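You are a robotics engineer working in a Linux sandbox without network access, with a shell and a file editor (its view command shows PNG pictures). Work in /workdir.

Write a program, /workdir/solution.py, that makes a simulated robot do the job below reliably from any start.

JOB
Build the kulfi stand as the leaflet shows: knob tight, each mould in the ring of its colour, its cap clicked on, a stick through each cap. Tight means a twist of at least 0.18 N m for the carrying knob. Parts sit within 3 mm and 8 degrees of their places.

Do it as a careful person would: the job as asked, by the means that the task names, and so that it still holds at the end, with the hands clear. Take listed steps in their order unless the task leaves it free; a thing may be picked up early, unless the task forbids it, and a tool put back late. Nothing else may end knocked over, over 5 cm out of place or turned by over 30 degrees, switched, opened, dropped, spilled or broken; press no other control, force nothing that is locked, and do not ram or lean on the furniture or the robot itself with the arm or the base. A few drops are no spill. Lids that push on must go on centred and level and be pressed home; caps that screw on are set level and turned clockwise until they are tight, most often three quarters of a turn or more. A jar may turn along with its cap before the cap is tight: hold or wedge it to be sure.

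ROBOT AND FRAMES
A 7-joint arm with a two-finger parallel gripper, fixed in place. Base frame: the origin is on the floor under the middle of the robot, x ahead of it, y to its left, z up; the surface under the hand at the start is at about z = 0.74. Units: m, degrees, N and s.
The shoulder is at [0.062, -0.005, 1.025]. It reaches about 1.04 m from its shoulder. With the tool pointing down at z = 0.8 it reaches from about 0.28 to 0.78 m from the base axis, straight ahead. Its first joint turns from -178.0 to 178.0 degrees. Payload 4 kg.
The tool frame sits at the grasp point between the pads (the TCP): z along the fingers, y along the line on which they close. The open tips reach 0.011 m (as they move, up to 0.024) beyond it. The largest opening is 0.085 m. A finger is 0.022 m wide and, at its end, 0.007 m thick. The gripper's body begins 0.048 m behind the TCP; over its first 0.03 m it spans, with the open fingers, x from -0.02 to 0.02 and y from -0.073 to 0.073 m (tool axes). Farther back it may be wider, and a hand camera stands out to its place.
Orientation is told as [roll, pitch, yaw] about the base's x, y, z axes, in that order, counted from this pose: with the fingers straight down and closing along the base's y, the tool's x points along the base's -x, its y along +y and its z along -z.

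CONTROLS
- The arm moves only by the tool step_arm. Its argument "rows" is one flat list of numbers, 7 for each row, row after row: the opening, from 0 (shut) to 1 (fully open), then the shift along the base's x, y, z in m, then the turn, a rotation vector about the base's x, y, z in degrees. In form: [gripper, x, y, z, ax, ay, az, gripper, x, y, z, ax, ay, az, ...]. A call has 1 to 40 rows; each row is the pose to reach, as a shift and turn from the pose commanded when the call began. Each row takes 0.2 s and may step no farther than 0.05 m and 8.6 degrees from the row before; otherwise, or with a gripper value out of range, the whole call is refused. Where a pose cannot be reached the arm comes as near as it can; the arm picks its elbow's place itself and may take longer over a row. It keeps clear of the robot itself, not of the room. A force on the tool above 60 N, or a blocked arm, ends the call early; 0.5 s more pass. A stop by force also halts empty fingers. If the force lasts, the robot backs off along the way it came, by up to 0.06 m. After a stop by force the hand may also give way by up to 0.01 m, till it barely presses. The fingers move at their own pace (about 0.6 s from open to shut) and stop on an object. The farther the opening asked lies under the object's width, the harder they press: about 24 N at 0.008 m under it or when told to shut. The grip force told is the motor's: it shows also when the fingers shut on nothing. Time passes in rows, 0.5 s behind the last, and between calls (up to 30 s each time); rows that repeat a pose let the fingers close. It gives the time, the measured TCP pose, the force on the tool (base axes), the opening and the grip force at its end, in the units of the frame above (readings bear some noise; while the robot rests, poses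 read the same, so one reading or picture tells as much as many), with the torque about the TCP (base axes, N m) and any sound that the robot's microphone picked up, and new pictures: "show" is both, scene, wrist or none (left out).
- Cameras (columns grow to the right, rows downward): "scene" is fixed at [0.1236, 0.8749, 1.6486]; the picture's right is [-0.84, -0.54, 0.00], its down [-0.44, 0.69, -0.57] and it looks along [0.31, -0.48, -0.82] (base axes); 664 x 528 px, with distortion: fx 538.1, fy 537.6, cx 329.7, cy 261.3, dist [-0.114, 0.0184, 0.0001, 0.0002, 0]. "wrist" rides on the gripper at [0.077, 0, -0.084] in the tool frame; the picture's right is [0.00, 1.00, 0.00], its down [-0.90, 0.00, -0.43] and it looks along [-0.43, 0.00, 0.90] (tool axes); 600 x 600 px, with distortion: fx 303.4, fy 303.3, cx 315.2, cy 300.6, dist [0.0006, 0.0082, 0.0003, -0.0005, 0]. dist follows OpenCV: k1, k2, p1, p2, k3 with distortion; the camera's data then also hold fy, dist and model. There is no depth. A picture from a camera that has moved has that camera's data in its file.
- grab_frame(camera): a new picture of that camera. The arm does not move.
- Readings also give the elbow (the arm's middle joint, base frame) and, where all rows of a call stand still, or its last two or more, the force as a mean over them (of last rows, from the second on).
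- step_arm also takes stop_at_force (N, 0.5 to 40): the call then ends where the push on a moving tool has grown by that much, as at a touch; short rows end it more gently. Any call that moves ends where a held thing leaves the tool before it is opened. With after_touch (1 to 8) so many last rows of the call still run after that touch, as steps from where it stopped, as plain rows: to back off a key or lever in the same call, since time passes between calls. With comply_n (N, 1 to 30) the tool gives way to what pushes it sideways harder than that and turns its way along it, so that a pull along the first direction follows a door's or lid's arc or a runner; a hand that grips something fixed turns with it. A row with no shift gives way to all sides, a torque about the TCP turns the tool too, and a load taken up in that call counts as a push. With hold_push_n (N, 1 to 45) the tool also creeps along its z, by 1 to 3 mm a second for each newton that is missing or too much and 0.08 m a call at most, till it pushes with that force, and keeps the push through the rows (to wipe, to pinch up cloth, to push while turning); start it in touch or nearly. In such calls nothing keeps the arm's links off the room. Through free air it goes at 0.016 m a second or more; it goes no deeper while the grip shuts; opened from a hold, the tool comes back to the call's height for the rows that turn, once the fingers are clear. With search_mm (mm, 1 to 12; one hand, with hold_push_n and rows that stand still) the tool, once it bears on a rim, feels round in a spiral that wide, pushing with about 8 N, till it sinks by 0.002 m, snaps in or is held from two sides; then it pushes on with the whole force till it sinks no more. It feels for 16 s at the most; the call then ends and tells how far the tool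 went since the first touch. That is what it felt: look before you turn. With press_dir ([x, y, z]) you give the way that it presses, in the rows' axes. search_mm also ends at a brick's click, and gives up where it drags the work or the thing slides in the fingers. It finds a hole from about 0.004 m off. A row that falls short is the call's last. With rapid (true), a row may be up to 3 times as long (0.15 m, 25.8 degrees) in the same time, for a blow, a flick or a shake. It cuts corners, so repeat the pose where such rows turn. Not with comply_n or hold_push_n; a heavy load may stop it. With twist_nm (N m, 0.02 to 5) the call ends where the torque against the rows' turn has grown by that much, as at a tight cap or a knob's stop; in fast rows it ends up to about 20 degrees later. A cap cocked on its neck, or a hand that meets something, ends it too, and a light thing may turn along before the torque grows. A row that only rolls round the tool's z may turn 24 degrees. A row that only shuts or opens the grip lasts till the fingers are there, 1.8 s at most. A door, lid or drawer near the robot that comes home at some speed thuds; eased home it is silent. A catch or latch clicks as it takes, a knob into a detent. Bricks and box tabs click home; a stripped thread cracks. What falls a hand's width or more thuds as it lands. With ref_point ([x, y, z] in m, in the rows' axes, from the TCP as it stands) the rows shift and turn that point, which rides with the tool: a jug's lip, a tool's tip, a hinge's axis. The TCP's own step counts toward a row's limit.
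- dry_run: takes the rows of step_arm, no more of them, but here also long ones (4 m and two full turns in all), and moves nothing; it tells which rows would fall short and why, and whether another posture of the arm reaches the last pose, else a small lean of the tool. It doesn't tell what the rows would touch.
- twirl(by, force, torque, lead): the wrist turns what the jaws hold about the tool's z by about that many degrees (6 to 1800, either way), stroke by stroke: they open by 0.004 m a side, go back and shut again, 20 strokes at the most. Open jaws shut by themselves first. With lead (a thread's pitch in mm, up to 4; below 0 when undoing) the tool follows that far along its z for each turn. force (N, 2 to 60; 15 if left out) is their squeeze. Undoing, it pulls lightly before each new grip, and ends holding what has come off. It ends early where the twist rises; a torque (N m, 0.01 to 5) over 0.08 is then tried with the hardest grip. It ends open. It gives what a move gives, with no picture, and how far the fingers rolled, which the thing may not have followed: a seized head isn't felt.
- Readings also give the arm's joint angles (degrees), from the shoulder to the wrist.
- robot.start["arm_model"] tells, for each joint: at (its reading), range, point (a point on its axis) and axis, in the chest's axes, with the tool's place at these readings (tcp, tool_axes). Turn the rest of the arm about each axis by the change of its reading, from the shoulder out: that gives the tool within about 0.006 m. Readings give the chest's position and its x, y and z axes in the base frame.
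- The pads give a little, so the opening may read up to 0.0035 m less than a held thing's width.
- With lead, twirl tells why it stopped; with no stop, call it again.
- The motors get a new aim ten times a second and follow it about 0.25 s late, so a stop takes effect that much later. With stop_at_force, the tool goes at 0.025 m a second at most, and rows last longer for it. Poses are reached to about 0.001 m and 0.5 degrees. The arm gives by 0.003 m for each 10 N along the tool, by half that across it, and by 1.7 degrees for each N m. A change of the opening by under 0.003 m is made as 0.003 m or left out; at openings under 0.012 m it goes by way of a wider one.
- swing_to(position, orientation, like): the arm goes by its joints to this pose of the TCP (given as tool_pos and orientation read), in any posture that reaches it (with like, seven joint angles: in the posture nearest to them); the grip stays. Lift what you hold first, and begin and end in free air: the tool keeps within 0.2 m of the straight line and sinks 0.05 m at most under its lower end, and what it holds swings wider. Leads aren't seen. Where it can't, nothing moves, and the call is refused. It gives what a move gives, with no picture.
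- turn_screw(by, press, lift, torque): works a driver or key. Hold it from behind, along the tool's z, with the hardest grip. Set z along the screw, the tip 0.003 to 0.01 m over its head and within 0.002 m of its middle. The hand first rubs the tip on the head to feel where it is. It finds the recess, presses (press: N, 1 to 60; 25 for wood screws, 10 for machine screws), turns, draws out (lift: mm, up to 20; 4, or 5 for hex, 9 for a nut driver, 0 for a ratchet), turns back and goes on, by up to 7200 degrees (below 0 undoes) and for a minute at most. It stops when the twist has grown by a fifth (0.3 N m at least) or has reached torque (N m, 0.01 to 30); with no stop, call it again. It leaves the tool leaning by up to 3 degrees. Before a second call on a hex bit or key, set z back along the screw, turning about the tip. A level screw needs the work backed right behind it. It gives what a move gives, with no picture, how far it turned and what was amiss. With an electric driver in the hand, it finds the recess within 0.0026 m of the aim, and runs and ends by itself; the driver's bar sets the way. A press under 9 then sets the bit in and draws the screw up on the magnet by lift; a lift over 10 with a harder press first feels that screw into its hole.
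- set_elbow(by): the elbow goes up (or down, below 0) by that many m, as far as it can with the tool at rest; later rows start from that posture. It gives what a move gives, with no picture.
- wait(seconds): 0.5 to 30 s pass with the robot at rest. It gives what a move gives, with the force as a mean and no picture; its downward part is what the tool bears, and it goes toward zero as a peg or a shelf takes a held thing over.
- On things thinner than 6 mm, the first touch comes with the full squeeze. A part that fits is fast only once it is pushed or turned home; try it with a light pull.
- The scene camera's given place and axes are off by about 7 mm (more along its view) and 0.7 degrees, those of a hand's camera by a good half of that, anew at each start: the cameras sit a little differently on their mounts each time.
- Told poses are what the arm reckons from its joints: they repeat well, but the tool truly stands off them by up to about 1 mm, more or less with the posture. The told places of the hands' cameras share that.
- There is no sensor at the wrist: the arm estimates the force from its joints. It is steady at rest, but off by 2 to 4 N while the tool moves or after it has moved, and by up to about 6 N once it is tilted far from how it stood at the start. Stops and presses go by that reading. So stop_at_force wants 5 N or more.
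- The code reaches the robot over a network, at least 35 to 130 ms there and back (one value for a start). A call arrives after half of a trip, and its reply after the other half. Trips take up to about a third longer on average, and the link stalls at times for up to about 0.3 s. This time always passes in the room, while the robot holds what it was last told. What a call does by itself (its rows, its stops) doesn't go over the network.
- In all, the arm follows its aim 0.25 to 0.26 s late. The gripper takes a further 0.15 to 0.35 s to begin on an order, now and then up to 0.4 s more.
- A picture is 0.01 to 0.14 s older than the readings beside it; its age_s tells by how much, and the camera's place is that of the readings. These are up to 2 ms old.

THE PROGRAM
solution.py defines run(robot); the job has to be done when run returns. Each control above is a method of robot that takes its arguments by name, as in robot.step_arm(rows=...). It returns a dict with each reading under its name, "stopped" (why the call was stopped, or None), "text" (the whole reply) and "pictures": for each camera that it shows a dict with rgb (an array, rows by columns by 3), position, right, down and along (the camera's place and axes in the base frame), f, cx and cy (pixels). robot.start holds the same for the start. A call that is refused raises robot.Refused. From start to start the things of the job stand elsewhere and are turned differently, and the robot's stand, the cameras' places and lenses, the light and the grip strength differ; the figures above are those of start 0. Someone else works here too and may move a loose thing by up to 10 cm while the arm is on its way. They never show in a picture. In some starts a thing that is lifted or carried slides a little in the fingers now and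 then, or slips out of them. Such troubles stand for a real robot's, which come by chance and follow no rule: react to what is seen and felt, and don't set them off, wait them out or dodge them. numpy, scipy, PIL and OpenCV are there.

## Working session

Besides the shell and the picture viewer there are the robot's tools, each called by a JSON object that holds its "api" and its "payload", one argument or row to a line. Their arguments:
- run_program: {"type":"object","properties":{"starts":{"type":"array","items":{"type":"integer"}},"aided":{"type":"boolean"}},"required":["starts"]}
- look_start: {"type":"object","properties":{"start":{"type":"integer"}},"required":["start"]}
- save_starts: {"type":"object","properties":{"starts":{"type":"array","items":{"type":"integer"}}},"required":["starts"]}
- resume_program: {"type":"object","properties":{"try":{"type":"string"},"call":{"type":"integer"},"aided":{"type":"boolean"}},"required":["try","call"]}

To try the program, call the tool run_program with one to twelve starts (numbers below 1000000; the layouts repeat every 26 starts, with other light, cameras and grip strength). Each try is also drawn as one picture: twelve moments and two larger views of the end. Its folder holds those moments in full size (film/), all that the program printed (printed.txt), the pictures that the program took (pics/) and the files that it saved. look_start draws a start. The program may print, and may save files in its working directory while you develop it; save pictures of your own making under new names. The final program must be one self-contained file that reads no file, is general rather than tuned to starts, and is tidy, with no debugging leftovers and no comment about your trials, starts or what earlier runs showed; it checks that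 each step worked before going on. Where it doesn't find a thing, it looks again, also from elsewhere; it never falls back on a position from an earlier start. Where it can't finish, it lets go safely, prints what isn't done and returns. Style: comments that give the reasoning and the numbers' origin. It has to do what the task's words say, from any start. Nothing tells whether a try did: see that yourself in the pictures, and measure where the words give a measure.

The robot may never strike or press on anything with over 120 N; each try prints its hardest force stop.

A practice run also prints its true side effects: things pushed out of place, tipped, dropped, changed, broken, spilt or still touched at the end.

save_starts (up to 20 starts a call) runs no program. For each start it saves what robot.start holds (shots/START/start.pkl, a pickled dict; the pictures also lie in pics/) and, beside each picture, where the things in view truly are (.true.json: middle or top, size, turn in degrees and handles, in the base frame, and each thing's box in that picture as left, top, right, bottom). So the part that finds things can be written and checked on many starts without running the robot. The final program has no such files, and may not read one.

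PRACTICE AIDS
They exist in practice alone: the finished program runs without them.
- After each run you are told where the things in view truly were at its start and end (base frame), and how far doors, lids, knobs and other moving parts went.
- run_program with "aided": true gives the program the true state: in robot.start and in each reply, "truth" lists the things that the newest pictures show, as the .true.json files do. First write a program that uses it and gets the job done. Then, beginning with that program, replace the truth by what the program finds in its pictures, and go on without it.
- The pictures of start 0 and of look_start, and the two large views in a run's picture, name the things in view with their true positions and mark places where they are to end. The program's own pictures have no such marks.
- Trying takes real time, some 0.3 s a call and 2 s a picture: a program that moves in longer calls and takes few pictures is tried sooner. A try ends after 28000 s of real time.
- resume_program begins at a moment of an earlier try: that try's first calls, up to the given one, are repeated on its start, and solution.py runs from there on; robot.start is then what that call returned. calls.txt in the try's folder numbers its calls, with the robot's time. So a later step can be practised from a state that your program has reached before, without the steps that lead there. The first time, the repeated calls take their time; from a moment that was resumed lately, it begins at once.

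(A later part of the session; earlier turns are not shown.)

```bash
cd /workdir && cat src/55_search.py src/58_calib.py src/60_ground.py src/65_scene.py
```

```text
# ---------------------------------------------------------------- finding parts

PROBES = 48  # edge points in a template
SLANT_STEP = 4.0  # degrees between templates


@functools.cache
def templates(shape):
    """Edge points (from the middle) and tangents of the round pieces, for each angle between axis and sight.

    Also how much each template counts: one with more edges explains more of a picture.
    """
    rows, lengths = [], []
    for slant in np.radians(np.arange(SLANT_STEP / 2, 180, SLANT_STEP)):
        eye = shape.middle + 0.3 * np.array([np.sin(slant), 0, np.cos(slant)])
        points, across = shape.edges(eye, round_only=True)
        chosen = np.linspace(0, len(points) - 1, PROBES).astype(int)
        rows.append([points[chosen] - shape.middle, unit(np.cross(across, points - eye))[chosen]])
        lengths.append(len(points))
    return np.array(rows, np.float32), np.array(lengths) / max(lengths)


def template_scores(part, views, middles, axes, slack):
    """For many guesses at once: how far the share of edges that are met within slack lies above chance."""
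    table, worth = templates(part.shape)
    hits, counts = np.zeros(len(middles)), np.zeros(len(middles))
    for view, first in itertools.product(views, range(0, len(middles), 5000)):
        places = apply(inverse(view.camera), middles[first:first + 5000])
        shown = np.flatnonzero(pick(open_sight(view), view.pixels(places)) * (norm(places) < view.range))
        places, up = places[shown], axes[first + shown] @ view.camera[:3, :3]
        side = unit(np.cross(places, up))
        slants = (np.degrees(np.arccos(np.clip(-(unit(places) * up).sum(1), -0.9999, 1))) / SLANT_STEP).astype(int)
        frames = np.stack([np.cross(side, up), side, up], 1).astype(np.float32)
        points, tangents = (table[slants] @ frames[:, None]).swapaxes(0, 1)
        points += places[:, None].astype(np.float32)
        pixels = view.pixels(points)
        along = tangents[..., :2] * points[..., 2:] - points[..., :2] * tangents[..., 2:]
        ways = np.round(np.arctan2(along[..., 0], -along[..., 1]) * (EDGE_WAYS / np.pi)).astype(int) % EDGE_WAYS
        cell = cells(view.rgb, pixels)
        allowed = 1.2 + slack * view.focal[0] / places[:, 2:]
        hit = np.maximum(1 - (edge_gaps(view)[(ways, *cell)] / (4 * allowed)) ** 2, 0)
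        if part.plain:
            hit *= np.where(paint_gaps(view, part.paints[0])[cell] < allowed + 1, 1, 0.3)
        seen = open_sight(view)[cell]
        hits[first + shown] += ((hit - CHANCE) * seen).sum(1) * worth[slants]
        counts[first + shown] += seen.sum(1)
    return hits / np.maximum(counts + 0.3 * PROBES, 1.8 * PROBES)  # one view alone proves little


def resting_axes(shape):
    """Where a loose part's axis may point: it stands, is propped on an edge, is upside down or lies."""
    def cone(tilt, count):
        return [turn(towards(way), tilt) @ Z for way in np.arange(count) * 360 / count]
    if shape is STICK:
        return [Z] + cone(90, 90)[:45]
    if shape is SPACER:
        return [Z] + cone(90, 20)[:10]
    if shape.radius > 50 * MM:
        return [Z] + (cone(9, 6) if shape is not STAND else [])
    return [Z, -Z] + (cone(22, 6) + cone(160, 6) + cone(90, 12) if shape is CAP else cone(85, 20))


def likely_places(part, views, places):
    """Those of the places where most views that look there show the part's paints."""
    votes, counts = np.zeros(len(places)), np.zeros(len(places))
    for view in views:
        local = apply(inverse(view.camera), places).astype(np.float32)
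        cell = cells(view.rgb, view.pixels(local))
        seen = open_sight(view)[cell] * (norm(local) < view.range)
        near = [paint_gaps(view, paint)[cell] * local[:, 2] / view.focal[0] < part.paint_gap for paint in part.paints]
        votes += seen * (np.mean(near, axis=0) > 0.7)
        counts += seen
    return places[(votes >= 2) & (votes > 0.6 * counts)]


def vacant(places, others):
    """Which places no known part takes up. A stick is so thin that guesses 1 cm off may still mean that stick."""
    free = np.ones(len(places), bool)
    for other in others:
        free &= other.shape.distance(apply(inverse(other.pose), places)) > (10 if other.shape is STICK else 2) * MM
    return free


def strongest(middles, scores, count, apart):
    """Indices of the best guesses that lie apart from each other."""
    left, chosen = np.argsort(-scores), []
    while len(left) and len(chosen) < count:
        chosen.append(left[0])
        left = left[norm(middles[left] - middles[left[0]]) > apart]
    return chosen


def rough_poses(part, views, region, others, count, axes=None, highest=TABLE_Z + 20 * MM):
    """The best guesses at the part's pose, with its underside between the table and highest.

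    Every place and way of resting is scored; the best are then jittered and scored ever more strictly.
    """
    shape, rng = part.shape, np.random.default_rng(0)
    step = 6 * MM if shape.radius > 50 * MM else 4 * MM if part.plain else 3 * MM
    axes = np.array(resting_axes(shape) if axes is None else axes)
    depths = -((shape.surface - shape.middle) @ np.c_[norm(axes[:, :2]), 0 * axes[:, 2], axes[:, 2]].T).min(0)
    levels = np.arange(TABLE_Z + depths.min(), highest + depths.max(), 5 * MM)
    resting = (levels[:, None] - depths > TABLE_Z - 3 * MM) & (levels[:, None] - depths < highest)
    middles, ups = [np.zeros((0, 3))], [np.zeros((0, 3))]
    for z, fitting in zip(levels[resting.any(1)], resting[resting.any(1)]):
        places = likely_places(part, views, region.grid(step, z).reshape(-1, 3))
        places = places[vacant(places, others)]
        middles.append(np.repeat(places, fitting.sum(), axis=0))
        ups.append(np.tile(axes[fitting], (len(places), 1)))
    middles, ups = np.vstack(middles), np.vstack(ups)
    scores = template_scores(part, views, middles, ups, step)
    chosen = strongest(middles, scores, 8 * count + 8, 1.2 * step)
    middles, ups, scores = middles[chosen], ups[chosen], scores[chosen]
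    for size in step * np.array([0.8, 0.6, 0.45, 0.3, 0.2]) if chosen else ():
        jitter = rng.normal(0, 0.7 * size, (2, len(middles), 60, 3)) * (np.arange(60) > 0)[:, None]
        middles, ups = middles[:, None] + jitter[0], unit(ups[:, None] + 1.5 * jitter[1] / shape.bound)
        scores = template_scores(part, views, middles.reshape(-1, 3), ups.reshape(-1, 3), size).reshape(-1, 60)
        best = np.arange(len(scores)), scores.argmax(1)
        middles, ups, scores = middles[best], ups[best], scores[best] * vacant(middles[best], others)
    return [(pose(middles[i] - shape.height / 2 * ups[i], shortest_turn(Z, ups[i])), scores[i])
            for i in strongest(middles, scores, count, 12 * MM)]


class Region:
    """A rectangle of the table: a level frame and the half sizes along its x and y."""

    def __init__(self, frame, half):
        self.frame, self.half = frame, np.array(half)

    def grid(self, step, z):
        x, y = np.meshgrid(*[np.arange(-half, half + step / 2, step) for half in self.half], indexing="ij")
        return apply(self.frame, np.stack([x, y, np.full_like(x, z - self.frame[2, 3])], -1))

    def grown(self, by):
        return Region(self.frame, self.half + by)


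def best_spin(part, views, others):
    """The pose turned about its axis so that square sides, dimples and coloured rings lie where they show."""
    def score(frame):
        matches = [Match.of_part(part.at(frame), view, 2, others) for view in views]
        return sum((match.support(1.2) - CHANCE).sum() for match in matches)

    def turned(frame, angles):
        return [frame @ pose(axes=turn(Z, angle)) for angle in angles]

    best = max(turned(part.pose, range(0, 90, 4)), key=score)
    if part.shape is PLATE:
        best = max(turned(best, range(0, 360, 90)), key=lambda frame: paint_share(part.at(frame), views, others))
    return best


def paint_share(part, views, others=()):
    """How much of what should have the part's paint does."""
    if part.shape is PLATE:
        patches = [(colour, loop(24.7 * MM, 5 * MM, False, np.array(at) * MM)[0])
                   for colour, at in zip(COLOURS, RING_PLACES)]
    elif part.shape is SPACER:  # its side mirrors what is around, but its ends are grey
        patches = [("grey", loop(7.2 * MM, SPACER.height * (part.pose[2, 2] > 0), False)[0])]
    elif part.shape is STAND:
        patches = [("grey", loop(50 * MM, 8 * MM, False)[0])]
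    else:
        patches = [(part.paints[-1], part.shape.middle + 0.75 * (part.shape.surface[::5] - part.shape.middle))]
    found = [np.zeros(0)]
    for view, (paint, points) in itertools.product(views, patches):
        points = apply(part.pose, points)
        found.append(pick(paint_gaps(view, paint), view.project(points[in_sight(view, points, others)])) <= 1)
    return np.concatenate(found).sum() / (sum(map(len, found)) + 1)


def showing(part, views, count=6):
    """The nearest views that show some of the part."""
    points = apply(part.pose, part.shape.surface[::len(part.shape.surface) // 30])
    views = [view for view in views if norm(view.eye - part.middle) < view.range and in_sight(view, points).mean() > 0.3]
    return sorted(views, key=lambda view: norm(view.eye - part.middle))[:count]


def settle(part, views, others):
    """The close fit of a loose part. What is nearly level is taken as level, unless a tilt fits clearly better."""
    spin = 4 * part.shape.keyed
    if stands_in_holder(part):
        part = part.at(shifted(part.pose, (BOARD_Z - part.pose[2, 3]) * part.pose[:3, 2]))
        return Fit(part, views, (3, 3, 0.3, 1, 1, 0), (3, 2, 1.5), [*others, holder_of(part)])
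    free = Fit(part, views, (3, 3, 3, 4, 4, spin), (3, 2, 1.5), others, axes=part.pose[:3, :3])
    if 12 < free.part.tilt < 168:
        return free
    level = turned_about(free.pose, free.part.middle, shortest_turn(free.pose[:3, 2], np.sign(free.pose[2, 2]) * Z))
    flat = Fit(part.at(level), views, (3, 3, 3, 0, 0, spin), (2, 1.5), others)
    return flat if flat.support > free.support - 0.04 else free


def hole_brightness(cap, views):
    """How bright the pictures are at the upper end of the cap's hole, which ought to be dark."""
    end = apply(cap.pose, CAP.height * Z * (cap.tilt < 90))
    return np.mean([sample(smooth(view), view.project(end)).max() for view in views])


def find(part, views, region, others, **search):
    """The pose of the best guess that holds up in a close fit, or None."""
    for frame, score in rough_poses(part, views, region, others, 4, **search):
        guess = part.at(frame)
        near = showing(guess, views)
        if score < 0.1 or len(near) < 2:
            continue
        guesses = [guess]
        if part.shape.keyed:
            guess = Fit(guess, near, (3, 3, 3, 3, 3, 0), (3, 2), others).part
            guesses = [guess.at(best_spin(guess, near[:4], others))]
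        elif part.shape is CAP:  # its body, 12 mm high, looks much the same either way up
            guesses.append(guess.at(frame @ pose(12 * MM * Z, turn(X, 180))))
        fit = min((settle(guess, near, others) for guess in guesses), key=lambda fit: hole_brightness(fit.part, near))
        log('find', part.name, score, fit.support, paint_share(fit.part, near, others), fit.seen, fit.part)
        # Real parts have over half of their edges met, and nearly all of their paint.
        if fit.support > 0.45 and fit.seen > 1.3 and paint_share(fit.part, near, others) > 0.7 \
                and vacant([fit.part.middle], others)[0]:
            return fit.pose
    return None
# ---------------------------------------------------------------- calibrating the wrist camera

# The open hand's outline as the camera sees it, for the finger on the +y side: each edge's two ends in the
# tool's frame (mm) and the way out across it. Pad's back edge, tip, flank and corner, finger's back, palm.
HAND_EDGES = (((-11, 42.6, -24), (-11, 42.6, 4), -X), ((-6, 42.6, 10.75), (5, 42.6, 10.75), Z),
              ((11, 48.97, 1), (11, 48.97, 4.5), Y), ((9.5, 44, 9.22), (9.5, 48, 9.22), Z),
              ((8.3, 55.05, -18), (8.3, 55.05, -8), Y), ((10.8, 9, -49.18), (10.8, 13.5, -49.18), Z))
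MOUNT_SPREAD = np.array([4, 4, 4, 0.4, 0.4, 0.4])  # mm and degrees, as told


def calibrate_by_hand(views):
    """The mount is told some 4 mm off, and the parts fit to 0.5 mm: the hand's outline shows where it truly is."""
    mount, view = views[0].mount, copy.copy(views[0])
    view.rgb, view.maps = np.percentile([view.rgb for view in views], 70, axis=0), {}  # only the hand stays dark
    sides = list(itertools.product(HAND_EDGES, ((1, 1, 1), (1, -1, 1))))
    points = np.vstack([np.linspace(a, b, 8) * side * MM for (a, b, _), side in sides])
    across = np.repeat([out * side for (_, _, out), side in sides], 8, axis=0)
    brightness = smooth(view).max(2)
    dark = brightness < 0.68 * np.median(brightness[300:450, 250:380])  # against the gap between the fingers
    outside = gaps(dark) - gaps(~dark)

    def tool_with(values):
        mount.correction = small_pose(values * MOUNT_SPREAD)
        return view.tool

    def off_outline(values):
        return sample(outside, view.project(apply(tool_with(values), points)))

    values = np.zeros(6)
    for _ in range(10):
        slopes = np.array([off_outline(values + 0.1 * step) - off_outline(values) for step in np.eye(6)[:3]]) / 0.1
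        values[:3] -= np.linalg.lstsq(slopes.T, off_outline(values), rcond=None)[0]
    for reach in (3, 2, 1.5):
        match = Match(view, tool_with(values), points, across, reach)
        values = gauss_newton(lambda x: match.misses(tool_with(x)),
                              lambda x: 0.25 * match.trust(tool_with(x), reach), values)
    tool_with(values)


def calibrate_by_parts(views, parts):
    """Turns the mount about the TCP, which the hand has fixed, until all views agree on the parts' poses."""
    mount = views[0].mount
    start = mount.true

    def poses(values):
        mount.correction = inverse(mount.told) @ pose(axes=turn(values[:3] * MOUNT_SPREAD[3:], 1)) @ start
        return [part.pose @ pose(3 * MM * shift) for part, shift in zip(parts, values[3:].reshape(-1, 3))]

    values = np.zeros(3 + 3 * len(parts))
    for reach in (5, 4, 3, 2, 1.5):
        groups = [[Match.of_part(part.at(frame), view, reach, [other for other in parts if other is not part])
                   for view in showing(part, views)] for part, frame in zip(parts, poses(values))]
        values = gauss_newton(
            lambda x: np.concatenate([m.misses(frame) for group, frame in zip(groups, poses(x)) for m in group]),
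            lambda x: np.concatenate([m.trust(frame, reach) for group, frame in zip(groups, poses(x)) for m in group]),
            values)
    for part, frame in zip(parts, poses(values)):
        part.pose = frame
# ---------------------------------------------------------------- the table and what else is on it

CELL = 5 * MM


def seen_as(views, points, mask_of, parts=()):
    """For each point, how many views show it within the mask, and how many show it at all."""
    hits, counts = np.zeros(len(points)), np.zeros(len(points))
    for view in views:
        free = open_sight(view).copy()
        for part, solid in ((part, solid) for part in parts for solid in part.shape.solids):
            outline = view.project(apply(part.pose, solid.surface))
            outline = outline[np.isfinite(outline).all(1)]
            if len(outline):
                cv2.fillConvexPoly(free, cv2.convexHull(outline.astype(np.int32)), 0)
        cell = cells(view.rgb, view.project(points))
        hits += free[cell] * mask_of(view)[cell]
        counts += free[cell]
    return hits, counts


def wooden(view):
    return paint_gaps(view, "wood") < 0


@cached
def bare(view):
    """Where the table shows. It is some 4 % greener than the leaflet, the steel and the floor."""
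    red, green, blue = np.moveaxis(cv2.GaussianBlur(balanced(view), (0, 0), 2.5), 2, 0)
    mask = (np.abs(green - 0.7 * red - 0.3 * blue) < 0.025 * green) & (np.abs(red - blue) < 0.07 * green)
    return cv2.morphologyEx(np.uint8(mask), cv2.MORPH_OPEN, np.ones((7, 7), np.uint8)) > 0


def patches(mask, least):
    """The cells, as (column, row), of each patch in the mask that is larger than least square metres."""
    labels, count = ndimage.label(ndimage.binary_opening(mask, np.ones((5, 5))))
    found = [np.argwhere(labels.T == label + 1).astype(np.int32) for label in range(count)]
    return [patch for patch in found if len(patch) * CELL ** 2 > least]


def board_cells(views, grid, parts=()):
    """The cells of a level grid that lie on a board: a rectangle of wood within the table's outline."""
    def mostly(mask_of, share):
        hits, counts = seen_as(views, grid.reshape(-1, 3), mask_of, parts)
        return (hits > share * counts).reshape(grid.shape[:2])

    table, boards = patches(mostly(bare, 0.3), 0.05), np.zeros(grid.shape[:2], np.uint8)
    for patch in patches(ndimage.binary_closing(mostly(wooden, 0.45), iterations=2), 0.005) if table else ():
        if cv2.pointPolygonTest(cv2.convexHull(np.vstack(table)), patch.mean(0), True) * CELL > 0.03:
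            cv2.fillConvexPoly(boards, np.round(cv2.boxPoints(cv2.minAreaRect(patch))).astype(np.int32), 1)
    return boards > 0


def work_area(views, kin):
    """The rectangle round the two boards, its x pointing away from the robot; None if no board shows."""
    grid = Region(pose([*kin.shoulder[:2], TABLE_Z]), (1.05, 1.05)).grid(CELL, BOARD_Z)
    boards = grid[board_cells(views, grid) & (norm(grid[..., :2] - kin.shoulder[:2]) > 0.28)]
    if not len(boards):
        return None
    middle, sides, angle = cv2.minAreaRect(boards[:, :2].astype(np.float32))
    away = kin.azimuth(middle) + wrap(angle + 90 * (sides[0] > sides[1]) - kin.azimuth(middle), 180)
    return Region(pose([*middle, TABLE_Z], turn(Z, away)), np.sort(sides) / 2)


class Ground:
    """Heights of all that is not a part of the job: bare table, boards, and clutter such as leaflet and cloth."""

    STEEPEST = 1.45  # the leaflet leans back at 53 degrees

    def __init__(self, views, region, parts):
        self.region = region
        grid = region.grid(CELL, TABLE_Z)
        size = grid.shape[:2]
        table, shown = (count.reshape(size) for count in seen_as(views, grid.reshape(-1, 3), bare, parts))
        boards = board_cells(views, region.grid(CELL, BOARD_Z), parts)
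        self.bare = (table > 0.15 * shown) & ~boards
        self.heights = np.where(boards, BOARD_Z, TABLE_Z)

        # Clutter rises from its near edge, up to the lowest line of sight that passes over it on to the table.
        clutter = ndimage.binary_opening((shown > 0) & ~self.bare & ~boards & ~self.under(parts), np.ones((5, 5)))
        clutter = ndimage.binary_closing(clutter, np.ones((7, 7))) & (np.cumsum(self.bare, axis=0) > 10)
        row = np.indices(size)[0]
        rise = (self.STEEPEST * CELL * (row - 0.5 - np.maximum.accumulate(row * ~clutter)))[clutter]
        for height in np.arange(0.30, 0.015, -0.01):
            passed, _ = seen_as(views, grid[clutter] + height * Z, bare)
            rise = np.where((passed > 0) | (height == 0.30), np.minimum(rise, height), rise)
        self.heights[clutter] += rise
        grid[..., 2] = self.heights
        self.grid, self.boards, self.clutter = grid, grid[boards], grid[clutter]

    def cell(self, point):
        index = np.round((apply(inverse(self.region.frame), point)[..., :2] + self.region.half) / CELL).astype(int)
        return tuple(np.moveaxis(np.clip(index, 0, np.array(self.bare.shape) - 1), -1, 0))

    def under(self, parts):
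        covered = np.zeros_like(self.bare)
        for part in parts:
            covered[self.cell(apply(part.pose, part.shape.surface))] = True
        return covered
# ---------------------------------------------------------------- what is known of the scene

class Scene:
    """Where the parts were last seen. A part's pose is None while it is held or has to be looked for."""

    def __init__(self):
        self.parts = parts_of_the_job()
        self.stand = self.parts[0]
        self.built = [self.stand]  # the parts that are in their places
        self.holders = []
        self.area = self.ground = None

    def others(self, *without):
        names = [part.name for part in without]
        return [part for part in self.parts + self.holders if part.pose is not None and part.name not in names]

    def move_built(self, motion):
        for part in self.built:
            part.pose = motion @ part.pose

    def locate(self, wanted, views, region, fallen=False):
        """Looks for parts in the views, the plainest first, since what is found rules out places for the rest.

        With fallen, they may also lie on the stand, and sticks and spacer on their sides.
        """
        for part in sorted(wanted, key=lambda part: [part.shape is shape for shape in (SPACER, STICK, STAND)]):
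            if fallen and part is not self.stand:
                search = {"highest": TABLE_Z + STAND.height}
            else:
                search = {"axes": [Z] if part.shape in (STICK, SPACER) else None}
            others = [other for other in self.others(part) if not (part.shape is STICK and other.shape is HOLDER)]
            part.pose = find(part, views, region, others, **search)
            if part.pose is not None and stands_in_holder(part):
                self.holders = [holder_of(part)] + [holder for holder in self.holders
                                                    if norm(holder.middle - holder_of(part).middle) > 15 * MM]

    def missing(self):
        return [part for part in self.parts if part.pose is None]

    def map_ground(self, views):
        self.ground = Ground(views, self.area.grown((0.27, 0.3)), self.others())

    def update(self, views, region, fallen=False):
        self.locate(self.missing(), views, region, fallen)

    def confirm(self, view, wanted):
        for part in self.others(*self.built, *self.holders):
            if norm(part.middle - view.eye) < 0.36 and showing(part, [view]):
                others = self.others(part)
                match = Match.of_part(part, view, 3, others)
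                if match.share > 0.6:
                    log('confirm', part, match.support(2).mean(), paint_share(part, [view], others))

    def close_fit(self, part, views):
        """A loose part's pose from close by. Its height and tilt are known well from the survey's wider base."""
        tilt = 0 if part.tilt % 180 < 0.01 else 1
        fit = Fit(part, views, (2, 2, 0.7, tilt, tilt, 3 * part.shape.keyed), (6, 4, 2, 1.5), self.others(part))
        log('close', fit)
        return fit

    def follow_stand(self, views, carrier, held=None):
        """Follows the stand, which any touch may shift, and then the carrier within its play."""
        loose = self.others(*self.built)
        for view in views:
            view.hidden_by = [] if held is None else [held.at(view.tool @ held.pose)]
        fit = Fit(self.stand, views, (2, 2, 0.5, 0, 0, 2), (5, 3, 2), loose, riders=self.built[1:])
        log('stand', fit)
        self.move_built(fit.motion)
        fit = Fit(carrier, views, (0.7, 0.7, 0.3, 0, 0, 1.5 * carrier.shape.keyed), (3, 2, 1.5), self.others(carrier))
        log('carrier', fit)
        carrier.pose = fit.pose


class Room:
    """How much room the hand, and what it holds, has among the things of the scene."""

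    def __init__(self, scene, without=(), touched=None):
        things = [apply(part.pose, part.shape.surface) for part in scene.others(*without)]
        self.things, self.floor = np.vstack([np.zeros((0, 3)), *things]), np.zeros((0, 3))
        if scene.ground is not None:
            self.things, self.floor = np.vstack([self.things, scene.ground.clutter]), scene.ground.boards
        if touched is not None:  # the pads may come as near to the part they grip as to the floor
            self.floor = np.vstack([self.floor, apply(touched.pose, touched.shape.surface)])

    def of_hand(self, tool, width):
        hand, back = hand_at(width), inverse(tool)
        corners = apply(tool, hand.corners)

        def distances(points):
            return hand.distances(apply(back, points[within(points, corners.reshape(-1, 3), FAR)]))

        over_floor = np.minimum(distances(self.floor), corners[..., 2].min(1) - TABLE_Z)
        if over_floor[:2].min() < 0.2 * MM or over_floor[2:].min() < 2 * MM:
            return -MM
        return distances(self.things).min()

    def of_part(self, shape, frame):
        points = apply(frame, shape.surface)
        near = np.vstack([cloud[within(cloud, points, FAR)] for cloud in (self.things, self.floor)])
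        return min(shape.distance(apply(inverse(frame), near)).min(initial=FAR), points[:, 2].min() - TABLE_Z)
```

```bash
cd /workdir && cat src/70_plan.py src/80_look.py src/90_build.py
```

```text
# ---------------------------------------------------------------- choosing grasps and ways

# Where the pads may bear, in mm: from and to what height, how far to the side of the axis, the width there,
# and the height that they have to stay above to clear the part itself and its neighbours in the stand.
Zone = collections.namedtuple("Zone", "low high side width limit")
ZONES = {DISH: [Zone(5, 18, 12, 27.4, 6.2)], PLATE: [Zone(5, 18.8, 3, 25.6, 6.3)], SPACER: [Zone(1, 42, 3, 17.6, 14)],
         KNOB: [Zone(17, 29, 3, 33, -40)],
         MOULD: [Zone(44, 71, 3, 41, 54), Zone(44, 71, 3, 41, 60), Zone(44, 53, 3, 41, 0)],
         CAP: [Zone(1, 11, 3, 47.6, -40), Zone(12, 19, 3, 14.2, 12.8)],
         STICK: [Zone(85, 124, 2, 5.4, limit) for limit in (96, 109)]}
SLANTS = sorted({sign * slant for sign in (1, -1) for slant in (0, 4, 8, 12, 16, *np.arange(22.5, 181, 7.5))})
LEAST_ROOM = 1 * MM
AWKWARD = 6.0  # the cost of a move from which on a new grip is worth its while; an easy one costs 1 to 3
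HOVER = 8 * MM  # how far above its first gate a part is lined up
LET_GO = 8 * MM  # how much wider than a part the fingers open to leave it

# tool is the tool's pose in the part's frame; start and goal are the part's poses.
Move = collections.namedtuple("Move", "cost tool width opening start goal", defaults=[None] * 5)
NO_MOVE = Move(np.inf)


@functools.cache
def pad_places(zone, slant):
    """For a tool slanted against the part's axis: places of the TCP in the part's xz plane, the length of the
    pads' bearing (mm) at each, and the pad's points from the TCP."""
    across, back = (values.ravel() for values in np.meshgrid(np.arange(-10.5, 11), np.arange(0.0, 37)))
    inside = np.hypot(np.maximum(np.abs(across) - 7.5, 0), np.maximum(3 - back, 0)) <= 3.2  # rounded corners
    across, back, tip = across[inside], back[inside], fingertip(zone.width * MM) / MM
    axes = tool_axes(0, slant)
    pad = np.c_[across, 0 * across, tip - back] @ axes.T
    worth = (1 - 0.4 * (across / 11) ** 2) * np.exp(-((back - 10) / 25) ** 2)  # best a little behind the tip
    places = np.array([(side, 0, height) for side in np.arange(-12, 13)
                       for height in np.arange(zone.low - 12, zone.high + 12, 0.5)]) - tip * axes[:, 2]
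    places = places[places[:, 2] + pad[:, 2].min() >= zone.limit]
    side, height = (places[:, None, axis] + pad[:, axis] for axis in (0, 2))
    bearing = np.clip(np.minimum(height - zone.low, zone.high - height), 0, 1) * np.maximum(1 - np.abs(side) / zone.side, 0)
    return places * MM, bearing @ worth / zone.side, pad * MM


def grasps(part):
    """Ways to hold the part where it lies; the pads close across its axis, on a line that is about level.

    For each (zone, slant, pad place, spin): the poses that the part may count as having, with their costs.
    """
    found = collections.defaultdict(list)
    floor = max(apply(part.pose, part.shape.surface)[:, 2].min(), TABLE_Z - MM)
    spins = range(0, 360, 90 if part.shape is DISH else 15)
    for start, zone, spin, slant in itertools.product(same_poses(part), ZONES[part.shape], spins, SLANTS):
        frame = start @ pose(axes=turn(Z, spin))
        up = frame[2, :3]
        if abs(up[1]) > 0.45 or up @ tool_axes(0, slant)[:, 2] > -0.45:
            continue
        places, bearing, pad = pad_places(zone, slant)
        lowest = frame[2, 3] + places @ up + (pad @ up).min() - abs(up[1]) * (zone.width / 2 + 10) * MM
        # As deep as the floor allows, and less deep, for where something low is in the way.
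        for usable in (bearing * (lowest > floor + lift * MM) for lift in (1.3, 4, 11.3, 30)):
            if usable.max(initial=0) > 3:
                starts = found[zone, slant, usable.argmax(), spin * part.shape.keyed]
                if not starts or starts[-1][1] is not frame and starts[-1][1] is not start:
                    starts.append((8 / usable.max() + abs(slant) / 45 + 2 * abs(up[1]), start if part.shape.keyed else frame))
    return found


def same_poses(part):
    """A round part's pose with its y axis level. If its ends are alike, any that is not below may be its top."""
    if part.shape.keyed:
        return [part.pose]
    axes = [part.pose[:3, 2]]
    if part.shape in (STICK, SPACER):
        axes = [axis for axis in (axes[0], -axes[0]) if axis[2] > -0.5]
    sides = [unit(cross(Z, axis)) if abs(axis[2]) < 0.999 else unit(cross(axis, X)) for axis in axes]
    return [pose(part.middle - part.shape.height / 2 * axis, np.array([cross(side, axis), side, axis]).T)
            for axis, side in zip(axes, sides)]


def cost_of(option):
    return option[0]


def cheapest(options, surcharge, limit):
    """Of sorted (cost, pose) options, the one that costs least with its surcharge, which is slow to work out."""
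    best = np.inf, None
    for cost, frame in options:
        if cost >= min(limit, best[0]):
            break
        best = min(best, (cost + surcharge(frame), frame), key=cost_of)
    return best


class Planner:
    def __init__(self, scene, kin):
        self.scene, self.kin = scene, kin

    def strain(self, tool, rise):
        """What it costs the arm to work at a pose and that far straight above it; infinite if it cannot."""
        margin = -1 if tool[2, 2] > -0.45 else min(self.kin.margin(tool), self.kin.margin(shifted(tool, rise * Z)))
        if margin < 0:
            return np.inf
        return max(12 - margin, 0) / 25 + (self.kin.joints(tool)[6] / 160) ** 4 + angle_between(tool[:3, 2], -Z) / 150

    @staticmethod
    def crowding(room, tool, widths, rise):
        """What it costs that things are near the hand there, and on its way straight down."""
        least = min(room.of_hand(tool, width) for width in widths)
        for height in np.arange(15 * MM, rise, 15 * MM):
            if least >= LEAST_ROOM:
                least = min(least, room.of_hand(shifted(tool, height * Z), max(widths)))
        return np.inf if least < LEAST_ROOM else 6 * MM / least - 6 * MM / FAR

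    def best_move(self, part, goals, rise, suits=lambda zone, slant: True):
        """The cheapest way to take the part to one of the goals, which are (cost, pose), coming down by rise."""
        at_start, at_goal = Room(self.scene, [part], part), Room(self.scene, [part])
        options, best = [], NO_MOVE
        for (zone, slant, place, spin), starts in grasps(part).items():
            tool = pose(axes=turn(Z, spin)) @ pose(pad_places(zone, slant)[0][place], tool_axes(0, slant))
            picks = sorted(((cost + self.strain(start @ tool, 45 * MM), start) for cost, start in starts), key=cost_of)
            if suits(zone, slant) and np.isfinite(picks[0][0]):
                places = sorted(((cost + self.strain(goal @ tool, rise), goal) for cost, goal in goals), key=cost_of)
                options.append((picks[0][0] + places[0][0], tool, zone.width * MM, picks, places))

        def picking(start):
            return min((self.crowding(at_start, start @ tool, (width + 2 * MM, opening), 60 * MM) + cost, opening)
                       for cost, opening in ((0, width + 14 * MM), (0.4, width + 6 * MM)))

        def placing(goal):
            return self.crowding(at_goal, goal @ tool, (width, width + LET_GO), rise)

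        for least, tool, width, picks, places in sorted(options, key=cost_of):
            if least < best.cost:
                place_cost, goal = cheapest(places, placing, best.cost - picks[0][0])
                pick_cost, start = cheapest(picks, lambda start: picking(start)[0], min(best.cost, 99) - place_cost)
                if pick_cost + place_cost < best.cost:
                    best = Move(pick_cost + place_cost, tool, width, picking(start)[1], start, goal)
        return best

    def to_seat(self, part):
        seats = [(0, seat_of(part) @ pose(axes=turn(Z, spin))) for spin in range(0, 360, 90 if part.shape.keyed else 10)]
        if part.shape is PLATE:  # as the leaflet shows it: the blue and green rings at the back
            seats = [(1.5 * (seat[:3, 0] @ self.scene.area.frame[:3, 0] < 0.707), seat) for _, seat in seats]

        def suits(zone, slant):  # the knob is turned, and a cap is pressed home by its top, in the grip that sets it on
            return abs(slant) < 25 and zone.low > 10 if part.shape in (KNOB, CAP) else True

        return self.best_move(part, seats, part.gates[0] + HOVER, suits)

    def to_rest(self, part, upright=True):
        """To free table, for a new grip. What is laid down points to the side, so that both its ends can be reached."""
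        ground, shape = self.scene.ground, part.shape
        free = ground.bare & ~ground.under(self.scene.others(part))
        space = (ndimage.distance_transform_edt(np.pad(free, 1))[1:-1, 1:-1] * CELL - shape.bound).ravel()
        spots = ground.grid.reshape(-1, 3)
        merit = (np.minimum(space, 0.10) - 0.4 * np.abs(norm(spots[:, :2] - self.kin.shoulder[:2]) - 0.52)
                 - 0.06 * norm(spots - part.middle) - (space < 20 * MM))
        axes = turn(Y, 0 if upright else 77.6 if shape is MOULD else 90)  # a mould lies on its taper
        lie = pose(np.r_[-(axes @ shape.middle)[:2], -(shape.surface @ axes[2]).min()], axes)
        spins = range(0, 180, 20) if upright else (-120, -105, -90, -75, 75, 90, 105, 120)
        rests = [(10 * (merit.max() - merit[index]),
                  pose(spots[index], turn(Z, self.kin.azimuth(spots[index]) + spin)) @ lie @ pose(axes=turn(Z, roll)))
                 for index in strongest(spots, merit, 4, 0.1) for spin in spins for roll in (0, 180)]
        return self.best_move(part, rests, 30 * MM)

    def next_move(self, part):
        """The move to the part's seat or, if there is no good one, to a rest; and whether it is the former."""
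        direct = self.to_seat(part)
        if direct.cost > AWKWARD and part.shape is not STICK:
            move = self.to_rest(part)
            if move.cost > AWKWARD and part.tilt > 60:
                move = min(move, self.to_rest(part, upright=False), key=cost_of)
            onward = self.to_seat(part.at(move.goal)).cost if move.cost < np.inf and move.goal[2, 2] > 0.9 else 0
            if max(move.cost, onward) < direct.cost - 1:
                return move, False
        return direct, True

    def route(self, start, end, room_at):
        """Up, round and down again, no higher than it takes to pass everything with room to spare."""
        def column(tool, height):
            rises = np.linspace(0, height - tool[2, 3], int((height - tool[2, 3]) / 0.02) + 2)[1:]
            return [tool] + [self.kin.drawn_in(shifted(tool, rise * Z)) for rise in rises]

        def passes(poses, need, leaving=False):
            return all(self.kin.margin(tool) > least_margin and room_at(tool, leaving) >= need for tool in poses)

        least_margin = min(-6, self.kin.margin(start) - 3, self.kin.margin(end) - 3)
        tight = [min(room - 1.5 * MM, LEAST_ROOM) for room in (room_at(start, True), room_at(end))]
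        for need, detour in ((18 * MM, False), (18 * MM, True), (8 * MM, False)):
            for height in np.arange(max(start[2, 3], end[2, 3]), max(start[2, 3], end[2, 3], 1.05) + 0.05, 0.015):
                up, down = column(start, height), column(end, height)
                stops = [up[-1], down[-1]]
                if detour:  # in front of the boards, fingers down
                    stops[1:1] = [self.kin.from_polar([self.kin.azimuth(tool[:3, 3]), 0.45, height, 0, 0, 0, 0])
                                  for tool in stops]
                across = [tool for a, b in zip(stops, stops[1:]) for tool in self.kin.arc(a, b)]
                if passes(across[::3], need) and passes(up[-1:] + across, need) and passes(across[:5], need, True) \
                        and passes(up[1:], tight[0], True) and passes(down[1:], tight[1]):
                    return up, across + down[::-1]  # the corner's pose comes twice, or the arm's lag would cut it
        raise Setback("there is no free way for the hand")
# ---------------------------------------------------------------- going about and looking

# Viewpoints 0.3 m above the work area: the camera's place (x, y), what it looks at (x, y) and the hand's roll.
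# The rolls differ so that calibration can tell the mount's error from the parts' places.
TOUR = (((-0.12, -0.46), (0.05, -0.42), -60), ((-0.12, -0.26), (0.05, -0.22), 60), ((-0.12, -0.06), (0.05, -0.04), -70),
        ((-0.12, 0.14), (0.05, 0.12), 75), ((-0.14, 0.36), (0.0, 0.32), -60), ((0.08, 0.33), (-0.02, 0.33), 0),
        ((0.08, 0.1), (0.01, 0.1), -60), ((0.08, -0.1), (0.01, -0.12), 60), ((0.08, -0.28), (0.01, -0.29), 0),
        ((0.08, -0.46), (0.01, -0.44), -40))
OUTER_TOUR = (*(((0.1, y), (0.25, y), 0) for y in (-0.25, -0.4, -0.55)), ((0.0, -0.6), (0.0, -0.62), 0),
              *(((-0.22, y), (-0.28, y), 0) for y in (-0.6, -0.4, -0.2, 0.0, 0.2, 0.4, 0.55)),
              ((-0.05, 0.55), (0.05, 0.55), 0), ((0.02, 0.42), (0.15, 0.5), 0))


class Scout:
    """Takes the hand from place to place past all that is known, and keeps the scene up to date."""

    def __init__(self, robot):
        self.arm, self.mount, self.scene = Arm(robot), Mount(), Scene()
        self.kin = self.arm.kin
        self.planner = Planner(self.scene, self.kin)
        self.held = None  # the part in the fingers, with its pose in the tool's frame
        self.view = View(robot.start["pictures"]["wrist"], self.mount, self.arm.width)
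        self.mount.note(self.arm.tool, self.view.told)

    def look(self):
        self.arm.stay(show="wrist")  # one row at rest outlasts the picture's age
        self.view = View(self.arm.reply["pictures"]["wrist"], self.mount, round(self.arm.width, 3))
        self.mount.note(self.arm.tool, self.view.told)
        return self.view

    def carried(self, tool):
        return [] if self.held is None else [self.held.at(tool @ self.held.pose)]

    def travel(self, target, opening=None):
        """Goes to a pose; any new opening is made once the hand has come up."""
        room, width = Room(self.scene), round(self.arm.width, 3)

        def room_at(tool, leaving=False):
            return min([room.of_hand(tool, width if leaving else opening or width)]
                       + [room.of_part(part.shape, part.pose) for part in self.carried(tool)])

        up, onward = self.planner.route(self.arm.tool, target, room_at)
        if gap(self.arm.tool, up[-1])[0] < 2 * MM or self.arm.through(up):
            self.arm.opening = opening or self.arm.opening
            self.arm.through(onward)
        distance, angle = gap(self.arm.tool, target)
        if distance > 8 * MM or angle > 4:
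            raise Setback(f"the arm stopped short ({self.arm.reply['stopped']})")

    def viewpoint(self, eye, target, roll):
        """The tool's pose for a picture of target from as near to eye, and as nearly so rolled, as the arm can."""
        clear_middle = unit([-0.17, 0, 1])  # of the part of the picture that the hand leaves free
        azimuth = self.kin.azimuth(eye)
        for out, share in sorted(itertools.product(np.arange(-0.45, 0.3, 0.01), (1, 0.8, 0.6, 0.3, 0)),
                                 key=lambda choice: abs(choice[0]) - 0.1 * choice[1]):
            place, axes = eye + out * towards(azimuth), tool_axes(azimuth + share * roll)
            axes = shortest_turn(axes @ clear_middle, unit(target - place)) @ axes
            tool = pose(place - axes @ self.mount.true[:3, 3], axes)
            if self.kin.margin(tool) > 2 and abs(self.kin.joints(tool)[4]) < 80:
                return tool
        return None

    def tour(self, frame, stops):
        views, room = [], Room(self.scene)
        for eye, target, roll in stops:
            tool = self.viewpoint(apply(frame, [*eye, 0.3]), apply(frame, [*target, 0]), roll)
            if tool is not None and room.of_hand(tool, Arm.FULL_OPENING) >= FAR:
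                self.travel(tool, Arm.FULL_OPENING)
                views.append(self.look())
        return views

    def find_area(self):
        """Takes up the arm's working posture and finds the boards, by looking round if the fixed camera misses one."""
        self.arm.swing(self.kin.from_polar([self.kin.azimuth(self.arm.tool[:3, 3]), 0.48, 1.03, 0, 0, 0, 0]))
        area = work_area([View(self.arm.robot.start["pictures"]["scene"])], self.kin)
        if area is None or not 0.3 < area.half[1] < 0.45:  # together the boards span 0.75 m
            views = self.tour(pose([*self.kin.shoulder[:2], TABLE_Z + 0.1]),
                              [(0.5 * towards(way)[:2], 0.58 * towards(way)[:2], 0) for way in range(-120, 121, 24)])
            self.mount.grey = table_grey(views)
            area = work_area(views, self.kin)
        if area is None:
            raise Setback("the boards with the parts were not found")
        self.scene.area = area

    def survey(self):
        """The first look at everything, which also calibrates the camera."""
        scene = self.scene
        views = self.tour(scene.area.frame, TOUR)
        calibrate_by_hand(views)
        self.mount.grey = table_grey(views)
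        scene.area = work_area(views, self.kin) or scene.area
        large = [part for part in scene.parts if part.shape in (STAND, DISH, PLATE, MOULD)]
        scene.locate(large, views, scene.area.grown(0.2))
        calibrate_by_parts(views, scene.others())
        scene.locate([part for part in scene.parts if part.pose is None or part in large], views, scene.area.grown(0.2))
        scene.map_ground(views)
        self.search()

    def search(self):
        """Looks all over the table for the parts whose places are not known, and checks those that are."""
        scene, views = self.scene, []
        for stops in (TOUR, OUTER_TOUR):
            if scene.missing():
                views += self.tour(scene.area.frame, stops)
                scene.update(views, scene.area.grown(0.3), fallen=True)
                scene.map_ground(views)

    def look_around(self, places):
        """Looks near the places where parts were before they were moved, and farther if need be."""
        for place in places:
            frame = pose([*place[:2], TABLE_Z], turn(Z, self.kin.azimuth(place)))
            views = self.tour(frame, (((-0.11, -0.1), (0, 0), 0), ((0.02, -0.05), (0, 0), 0),
                                      ((0.02, 0.05), (0, 0), 0), ((-0.11, 0.1), (0, 0), 0)))
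            self.scene.update(views, Region(frame, (0.16, 0.16)))
        self.search()
# ---------------------------------------------------------------- the job

TOUCH = 7.0  # N; the force reading is off by up to 4 N while the arm moves


class Builder(Scout):

    def pick(self, part, move):
        """Takes the part, after two close looks; the last is taken with the fingertips just above it."""
        arm, scene = self.arm, self.scene
        grasp = inverse(part.pose) @ move.start @ move.tool
        tips = apply(part.pose @ grasp, hand_at(move.opening).corners[:2])[..., 2].min()
        clear = min(apply(part.pose, part.shape.surface)[:, 2].max() - tips + 5 * MM, 45 * MM)
        views = []
        for height in (clear + 55 * MM, clear):
            target = self.kin.drawn_in(shifted(part.pose @ grasp, height * Z))
            if views:
                arm.line(target, 0.02)
            else:
                self.travel(target, move.opening)
            views.append(self.look())
            scene.confirm(self.view, part)
            part.pose = scene.close_fit(part, views).pose
        target = part.pose @ grasp
        arm.through([shifted(target, clear * Z), shifted(target, 4 * MM * Z), shifted(target, 2 * MM * Z), target],
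                    4 * MM, stop_at_force=TOUCH)
        log('at grasp', part, target)
        if gap(arm.tool, target)[0] > 3.5 * MM:
            arm.rise(clear)
            raise Setback(f"the fingers met something on the way to the {part.name}")
        self.held = part.at(inverse(arm.tool) @ target @ inverse(move.tool))
        self.gripped, self.grip_width, part.pose = self.held.pose, move.width, None
        arm.grip(move.width - 10 * MM)
        log('closed', part)
        self.check_grip()
        arm.through([self.kin.drawn_in(shifted(arm.tool, height * MM * Z)) for height in (2, 6, 14, 26, 40)])
        self.check_grip()

    def holding(self):
        """The opening reads up to 3.5 mm less than a held part's width."""
        return self.held is not None and -3.9 * MM < self.arm.width - self.grip_width < 4 * MM

    def check_grip(self):
        if not self.holding():
            raise Setback(f"the {self.held.name} is not in the fingers")

    def sight_held(self):
        """Measures where the part sits in the fingers. It can slide and swivel on the pads, but not leave their plane."""
        self.check_grip()
        view, tool = self.view, self.view.tool
        pads = apply(tool, (fingertip(self.grip_width) - 8 * MM) * Z)

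        def fit_from(frame):
            spin = 2.0 * self.held.shape.keyed
            return Fit(self.held.at(frame), [view], (1.5, 0.5, 0.7, 0.7, 2.5, spin), (4, 3, 2, 1.5), axes=frame[:3, :3]
                       @ turn(Z, heading(frame[:3, :3].T @ tool[:3, 1]) - 90), pivot=pads)

        fit = fit_from(tool @ self.gripped)
        log('held', fit)
        self.held.pose = inverse(tool) @ fit.pose

    def vantage(self, hover, carrier):
        """A pose near the hover from which the held part hides little of its carrier."""
        back = -unit((hover[:3, :3] @ (self.mount.true[:3, 3] - self.held.middle)) * [1, 1, 0])
        room, sights = Room(self.scene), []
        for offset in (0, 0.03, 0.06, 0.09, 0.11):
            view = copy.copy(self.view)
            tool = self.kin.drawn_in(shifted(hover, 22 * MM * Z + offset * back))
            view.told, view.width, view.maps = tool @ self.mount.told, self.grip_width, {}
            edges = apply(carrier.pose, carrier.shape.edges(apply(inverse(carrier.pose), view.eye))[0])
            if offset == 0 or min(room.of_hand(tool, self.grip_width), room.of_part(self.held.shape, tool @ self.held.pose)) > 0.01:
                sights.append((offset - min(in_sight(view, edges, self.carried(tool)).mean(), 0.55), tool))
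        return min(sights, key=cost_of)[1]

    def lower(self, goal, stop, slow, force=TOUCH):
        """Lowers the tool to stop above goal, slowly round the heights in slow. Returns the height that it got to."""
        heights = [self.arm.tool[2, 3] - goal[2, 3]]
        while heights[-1] > stop:  # a stop comes 0.25 s late: at 1 mm a row that adds 4 N
            step = np.clip(np.abs(heights[-1] - np.array(slow)).min() - 3 * MM, 1 * MM, 5 * MM)
            heights.append(max(heights[-1] - step, stop))
        self.arm.follow([shifted(goal, height * Z) for height in heights], stop_at_force=force)
        log('lowered', stop / MM, (self.arm.tool[:3, 3] - goal[:3, 3]) / MM)
        self.check_grip()
        return self.arm.tool[2, 3] - goal[2, 3]

    def insert(self, part, move):
        """Lines the held part up over its carrier and lowers it past each gate in turn."""
        arm, scene = self.arm, self.scene
        spin, bias = inverse(seat_of(part)) @ move.goal, np.zeros(3)

        def goal(height=0.0):
            return shifted(seat_of(part) @ spin @ inverse(self.held.pose), bias + height * Z)

        def sight():
            views.append(self.look())
            self.sight_held()
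            scene.follow_stand(views[-2:], part.carrier, self.held)

        views = []
        self.travel(self.vantage(goal(part.gates[0] + HOVER), part.carrier))
        sight()
        arm.through([self.kin.drawn_in(goal(part.gates[0] + HOVER + 20 * MM)), goal(part.gates[0] + HOVER)], 0.02)
        for gate, following in zip(part.gates, [*part.gates[1:], 0]):
            sight()
            arm.line(goal(arm.tool[2, 3] - goal()[2, 3]))
            if self.lower(goal(), following + 4 * MM, [gate]) > gate - 2.5 * MM and part.shape not in (KNOB, CAP):
                arm.stay(3, hold_push_n=8, search_mm=4, press_dir=[0, 0, -1])
                bias += (arm.tool - goal())[:3, 3] * [1, 1, 0]
                log('searched', bias / MM, (arm.tool - goal())[2, 3] / MM)
        self.lower(goal(), -5 * MM, [0])

    def let_go(self, part):
        part.pose = self.arm.tool @ self.held.pose
        self.held = None
        self.arm.grip(self.grip_width + LET_GO)

    def put_down(self, part, goal):
        self.travel(shifted(goal @ inverse(self.held.pose), 22 * MM * Z))
        self.look()
        self.sight_held()
        target = goal @ inverse(self.held.pose)
        self.arm.line(shifted(target, 15 * MM * Z))
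        self.lower(target, -4 * MM, [0])
        self.arm.rise(2 * MM)
        self.let_go(part)
        part.pose = goal

    def withdraw(self, part):
        tips = apply(self.arm.tool, hand_at(self.grip_width).corners[:2])[..., 2].min()
        self.arm.rise(apply(part.pose, part.shape.surface)[:, 2].max() - tips + 12 * MM)

    def assemble(self, part):
        final = False
        while not final:
            move, final = self.planner.next_move(part)
            log('move', part, move, final)
            if move is NO_MOVE:
                raise Setback(f"there is no way to grip the {part.name}")
            self.pick(part, move)
            if not final:
                self.put_down(part, move.goal)
                self.withdraw(part)
        self.insert(part, move)
        if part.shape is KNOB:
            self.tighten(part)
        elif part.shape is CAP:
            self.press(part)
        else:
            self.arm.rise(2 * MM)
        self.let_go(part)
        self.withdraw(part)
        self.scene.built.append(part)
        self.look()
        part.pose = Fit(part, [self.view], (1, 1, 1, 1, 1, 3 * part.shape.keyed), (3, 2, 1.5), self.scene.others(part)).pose
        log('placed', part)

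    def tighten(self, part):
        for _ in range(3):
            self.arm.call("twirl", by=360, force=20, torque=0.3, lead=3)
            log('text')

    def press(self, part):
        for force in (10, 20, 30, 40):
            self.arm.stay(6, hold_push_n=force, press_dir=[0, 0, -1])
            log('text')
        self.arm.rise(11 * MM)

    def build(self):
        self.find_area()
        self.survey()
        log('surveyed')
        for shape in (DISH, PLATE, SPACER, KNOB, MOULD, CAP, STICK):
            group = [part for part in self.scene.parts if part.shape is shape]
            for part in sorted(group, key=lambda part: -self.kin.radius(seat_of(part)[:3, 3])):
                self.assemble(part)


def run(robot):
    global B
    B = Builder(robot)
    B.build()
```

```bash
cd /workdir && ls runs | tail -5 && ls runs/009_start1 runs/009_start1/pics | head -50 && cat runs/009_start1/log.txt | grep -v "find " | cut -c1-200 | tail -50
```

```text
008_start5
008_start8
009_start0
009_start1
009_start4
runs/009_start1:
calls.txt
dev.pkl
film
film.png
log.txt
pics
printed.txt
solution.py

runs/009_start1/pics:
000_scene.json
000_scene.png
000_wrist.json
000_wrist.png
005_wrist.json
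005_wrist.png
008_wrist.json
008_wrist.png
012_wrist.json
012_wrist.png
016_wrist.json
016_wrist.png
019_wrist.json
019_wrist.png
022_wrist.json
022_wrist.png
026_wrist.json
026_wrist.png
029_wrist.json
029_wrist.png
032_wrist.json
032_wrist.png
035_wrist.json
035_wrist.png
038_wrist.json
038_wrist.png
040_wrist.json
040_wrist.png
048_wrist.json
048_wrist.png
050_wrist.json
050_wrist.png
054_wrist.json
054_wrist.png
057_wrist.json
057_wrist.png
065_wrist.json
065_wrist.png
 125.4    carrier pic 13 [-0.  -0.1 -0.2  0.   0.   1.1] sup 0.49 seen 0.56 err [ 0.1 -0.5 -0.7] tilt 0.0/0
 126.7    call 37 step_arm {} joints allow a turn about the tool's z of: [260.0, -110.0]
 127.5    call 38 step_arm {'show': 'wrist'} mean force: [1.01, -0.22, 0.38]|joints allow a turn about the tool's z of: [260.0, -110.0]
 127.5    posture [41.4 63.9 34.7 36.  -2.7 95.3 71.6]
 127.5    held pic 14 [-0.  -0.2  0.2  0.1 -0.  -0.1] sup 0.49 seen 0.73 err [ 0.1 -1.3 -0.2] tilt 0.1/1
 127.5    stand pic 14 [0.5 0.6 0.9 0.  0.  2.9] sup 0.47 seen 0.78 err [0.5 0.1 0.2] tilt 0.0/0
 127.5    carrier pic 14 [-0.   0.   0.1  0.   0.   0.5] sup 0.47 seen 0.79 err [0.5 0.1 0.3] tilt 0.0/0
 128.3    call 39 step_arm {} joints allow a turn about the tool's z of: [270.0, -110.0]
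 133.1    call 40 step_arm {'stop_at_force': 7.0} joints allow a turn about the tool's z of: [270.0, -110.0]
 133.1    lowered 71.0 [ 0.25 -0.24 70.28] F [ 0.8 -0.6 -0.6]
 133.9    call 41 step_arm {'show': 'wrist'} mean force: [0.8, -0.58, -0.64]|joints allow a turn about the tool's z of: [270.0, -110.0]
 133.9    posture [43.2 65.3 33.1 44.8 -1.7 84.3 71.9]
 133.9    held pic 15 [ 0.  -0.2  0.2  0.  -0.1 -0. ] sup 0.47 seen 0.73 err [-0.1 -1.  -0.3] tilt 0.1/1
 133.9    stand pic 15 [ 0.2 -0.2 -0.6  0.   0.  -1.6] sup 0.48 seen 0.59 err [ 0.7 -0.1 -0.3] tilt 0.0/0
 133.9    carrier pic 15 [ 0.  -0.  -0.1  0.   0.  -0.6] sup 0.47 seen 0.58 err [ 0.8 -0.1 -0.3] tilt 0.0/0
 134.7    call 42 step_arm {} joints allow a turn about the tool's z of: [260.0, -120.0]
 137.8    call 43 step_arm {'stop_at_force': 7.0} joints allow a turn about the tool's z of: [260.0, -120.0]
 137.8    lowered 54.0 [ 0.82 -0.24 53.34] F [ 0.7 -0.5  1.1]
 138.6    call 44 step_arm {'show': 'wrist'} mean force: [0.74, -0.45, 1.19]|joints allow a turn about the tool's z of: [260.0, -120.0]
 138.6    posture [42.5 67.4 32.8 43.4 -2.4 84.6 69.7]
 138.6    held pic 16 [-0.  -0.2  0.2  0.  -0.1 -0.1] sup 0.45 seen 0.73 err [ 0.5 -1.4 -0.1] tilt 0.1/1
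 138.6    stand pic 16 [-0.3 -0.1 -0.1  0.   0.  -0.8] sup 0.53 seen 0.71 err [ 0.5 -0.2 -0.4] tilt 0.0/0
 138.6    carrier pic 16 [-0.   0.1  0.   0.   0.  -0. ] sup 0.54 seen 0.71 err [ 0.5 -0.  -0.4] tilt 0.0/0
 139.5    call 45 step_arm {} joints allow a turn about the tool's z of: [260.0, -120.0]
 142.3    call 46 step_arm {'stop_at_force': 7.0} joints allow a turn about the tool's z of: [260.0, -120.0]|stopped in row 12: the force on the tool changed by as much as was asked; the commanded pos
 142.3    lowered 4.0 [-0.09 -0.68 47.33] F [ 0.8 -0.3 -0.6]
 143.7    call 47 step_arm {'stop_at_force': 7.0} joints allow a turn about the tool's z of: [260.0, -120.0]|stopped in row 4: the force on the tool changed by as much as was asked; the commanded pose
 143.7    lowered -5.0 [ 0.31 -0.28 48.43] F [ 1.2 -1.4  0.7]
 144.4    call 48 step_arm {} joints allow a turn about the tool's z of: [260.0, -120.0]
 145.8    call 49 step_arm {} mean force: [1.27, -0.64, 0.29]|joints allow a turn about the tool's z of: [260.0, -120.0]
 147.0    call 50 step_arm {} joints allow a turn about the tool's z of: [260.0, -120.0]
 147.7    call 51 step_arm {'show': 'wrist'} mean force: [1.01, -0.01, 0.64]|joints allow a turn about the tool's z of: [260.0, -120.0]
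 147.7    posture [42.1 66.5 32.3 41.2 -1.6 87.8 69.5]
 147.7    placed [-0.3  0.5 49.7] err [ 0.1  0.5 47. ] tilt 0.7/0
 147.7 == holder plate final cost inf  call 51
 147.7 Traceback (most recent call last):
  File "solution.py", line 1892, in run
    try: _run(robot)
         ~~~~^^^^^^^
  File "solution.py", line 1833, in run
    B.build()
    ~~~~~~~^^
  File "solution.py", line 1827, in build
    self.assemble(part)
    ~~~~~~~~~~~~~^^^^^^
  File "solution.py", line 1790, in assemble
    raise Setback(f"there is no way to grip the {part.name}")
<run_path>.Setback: there is no way to grip the holder plate

 147.7 END calls 51 pics 17 cpu 50
```

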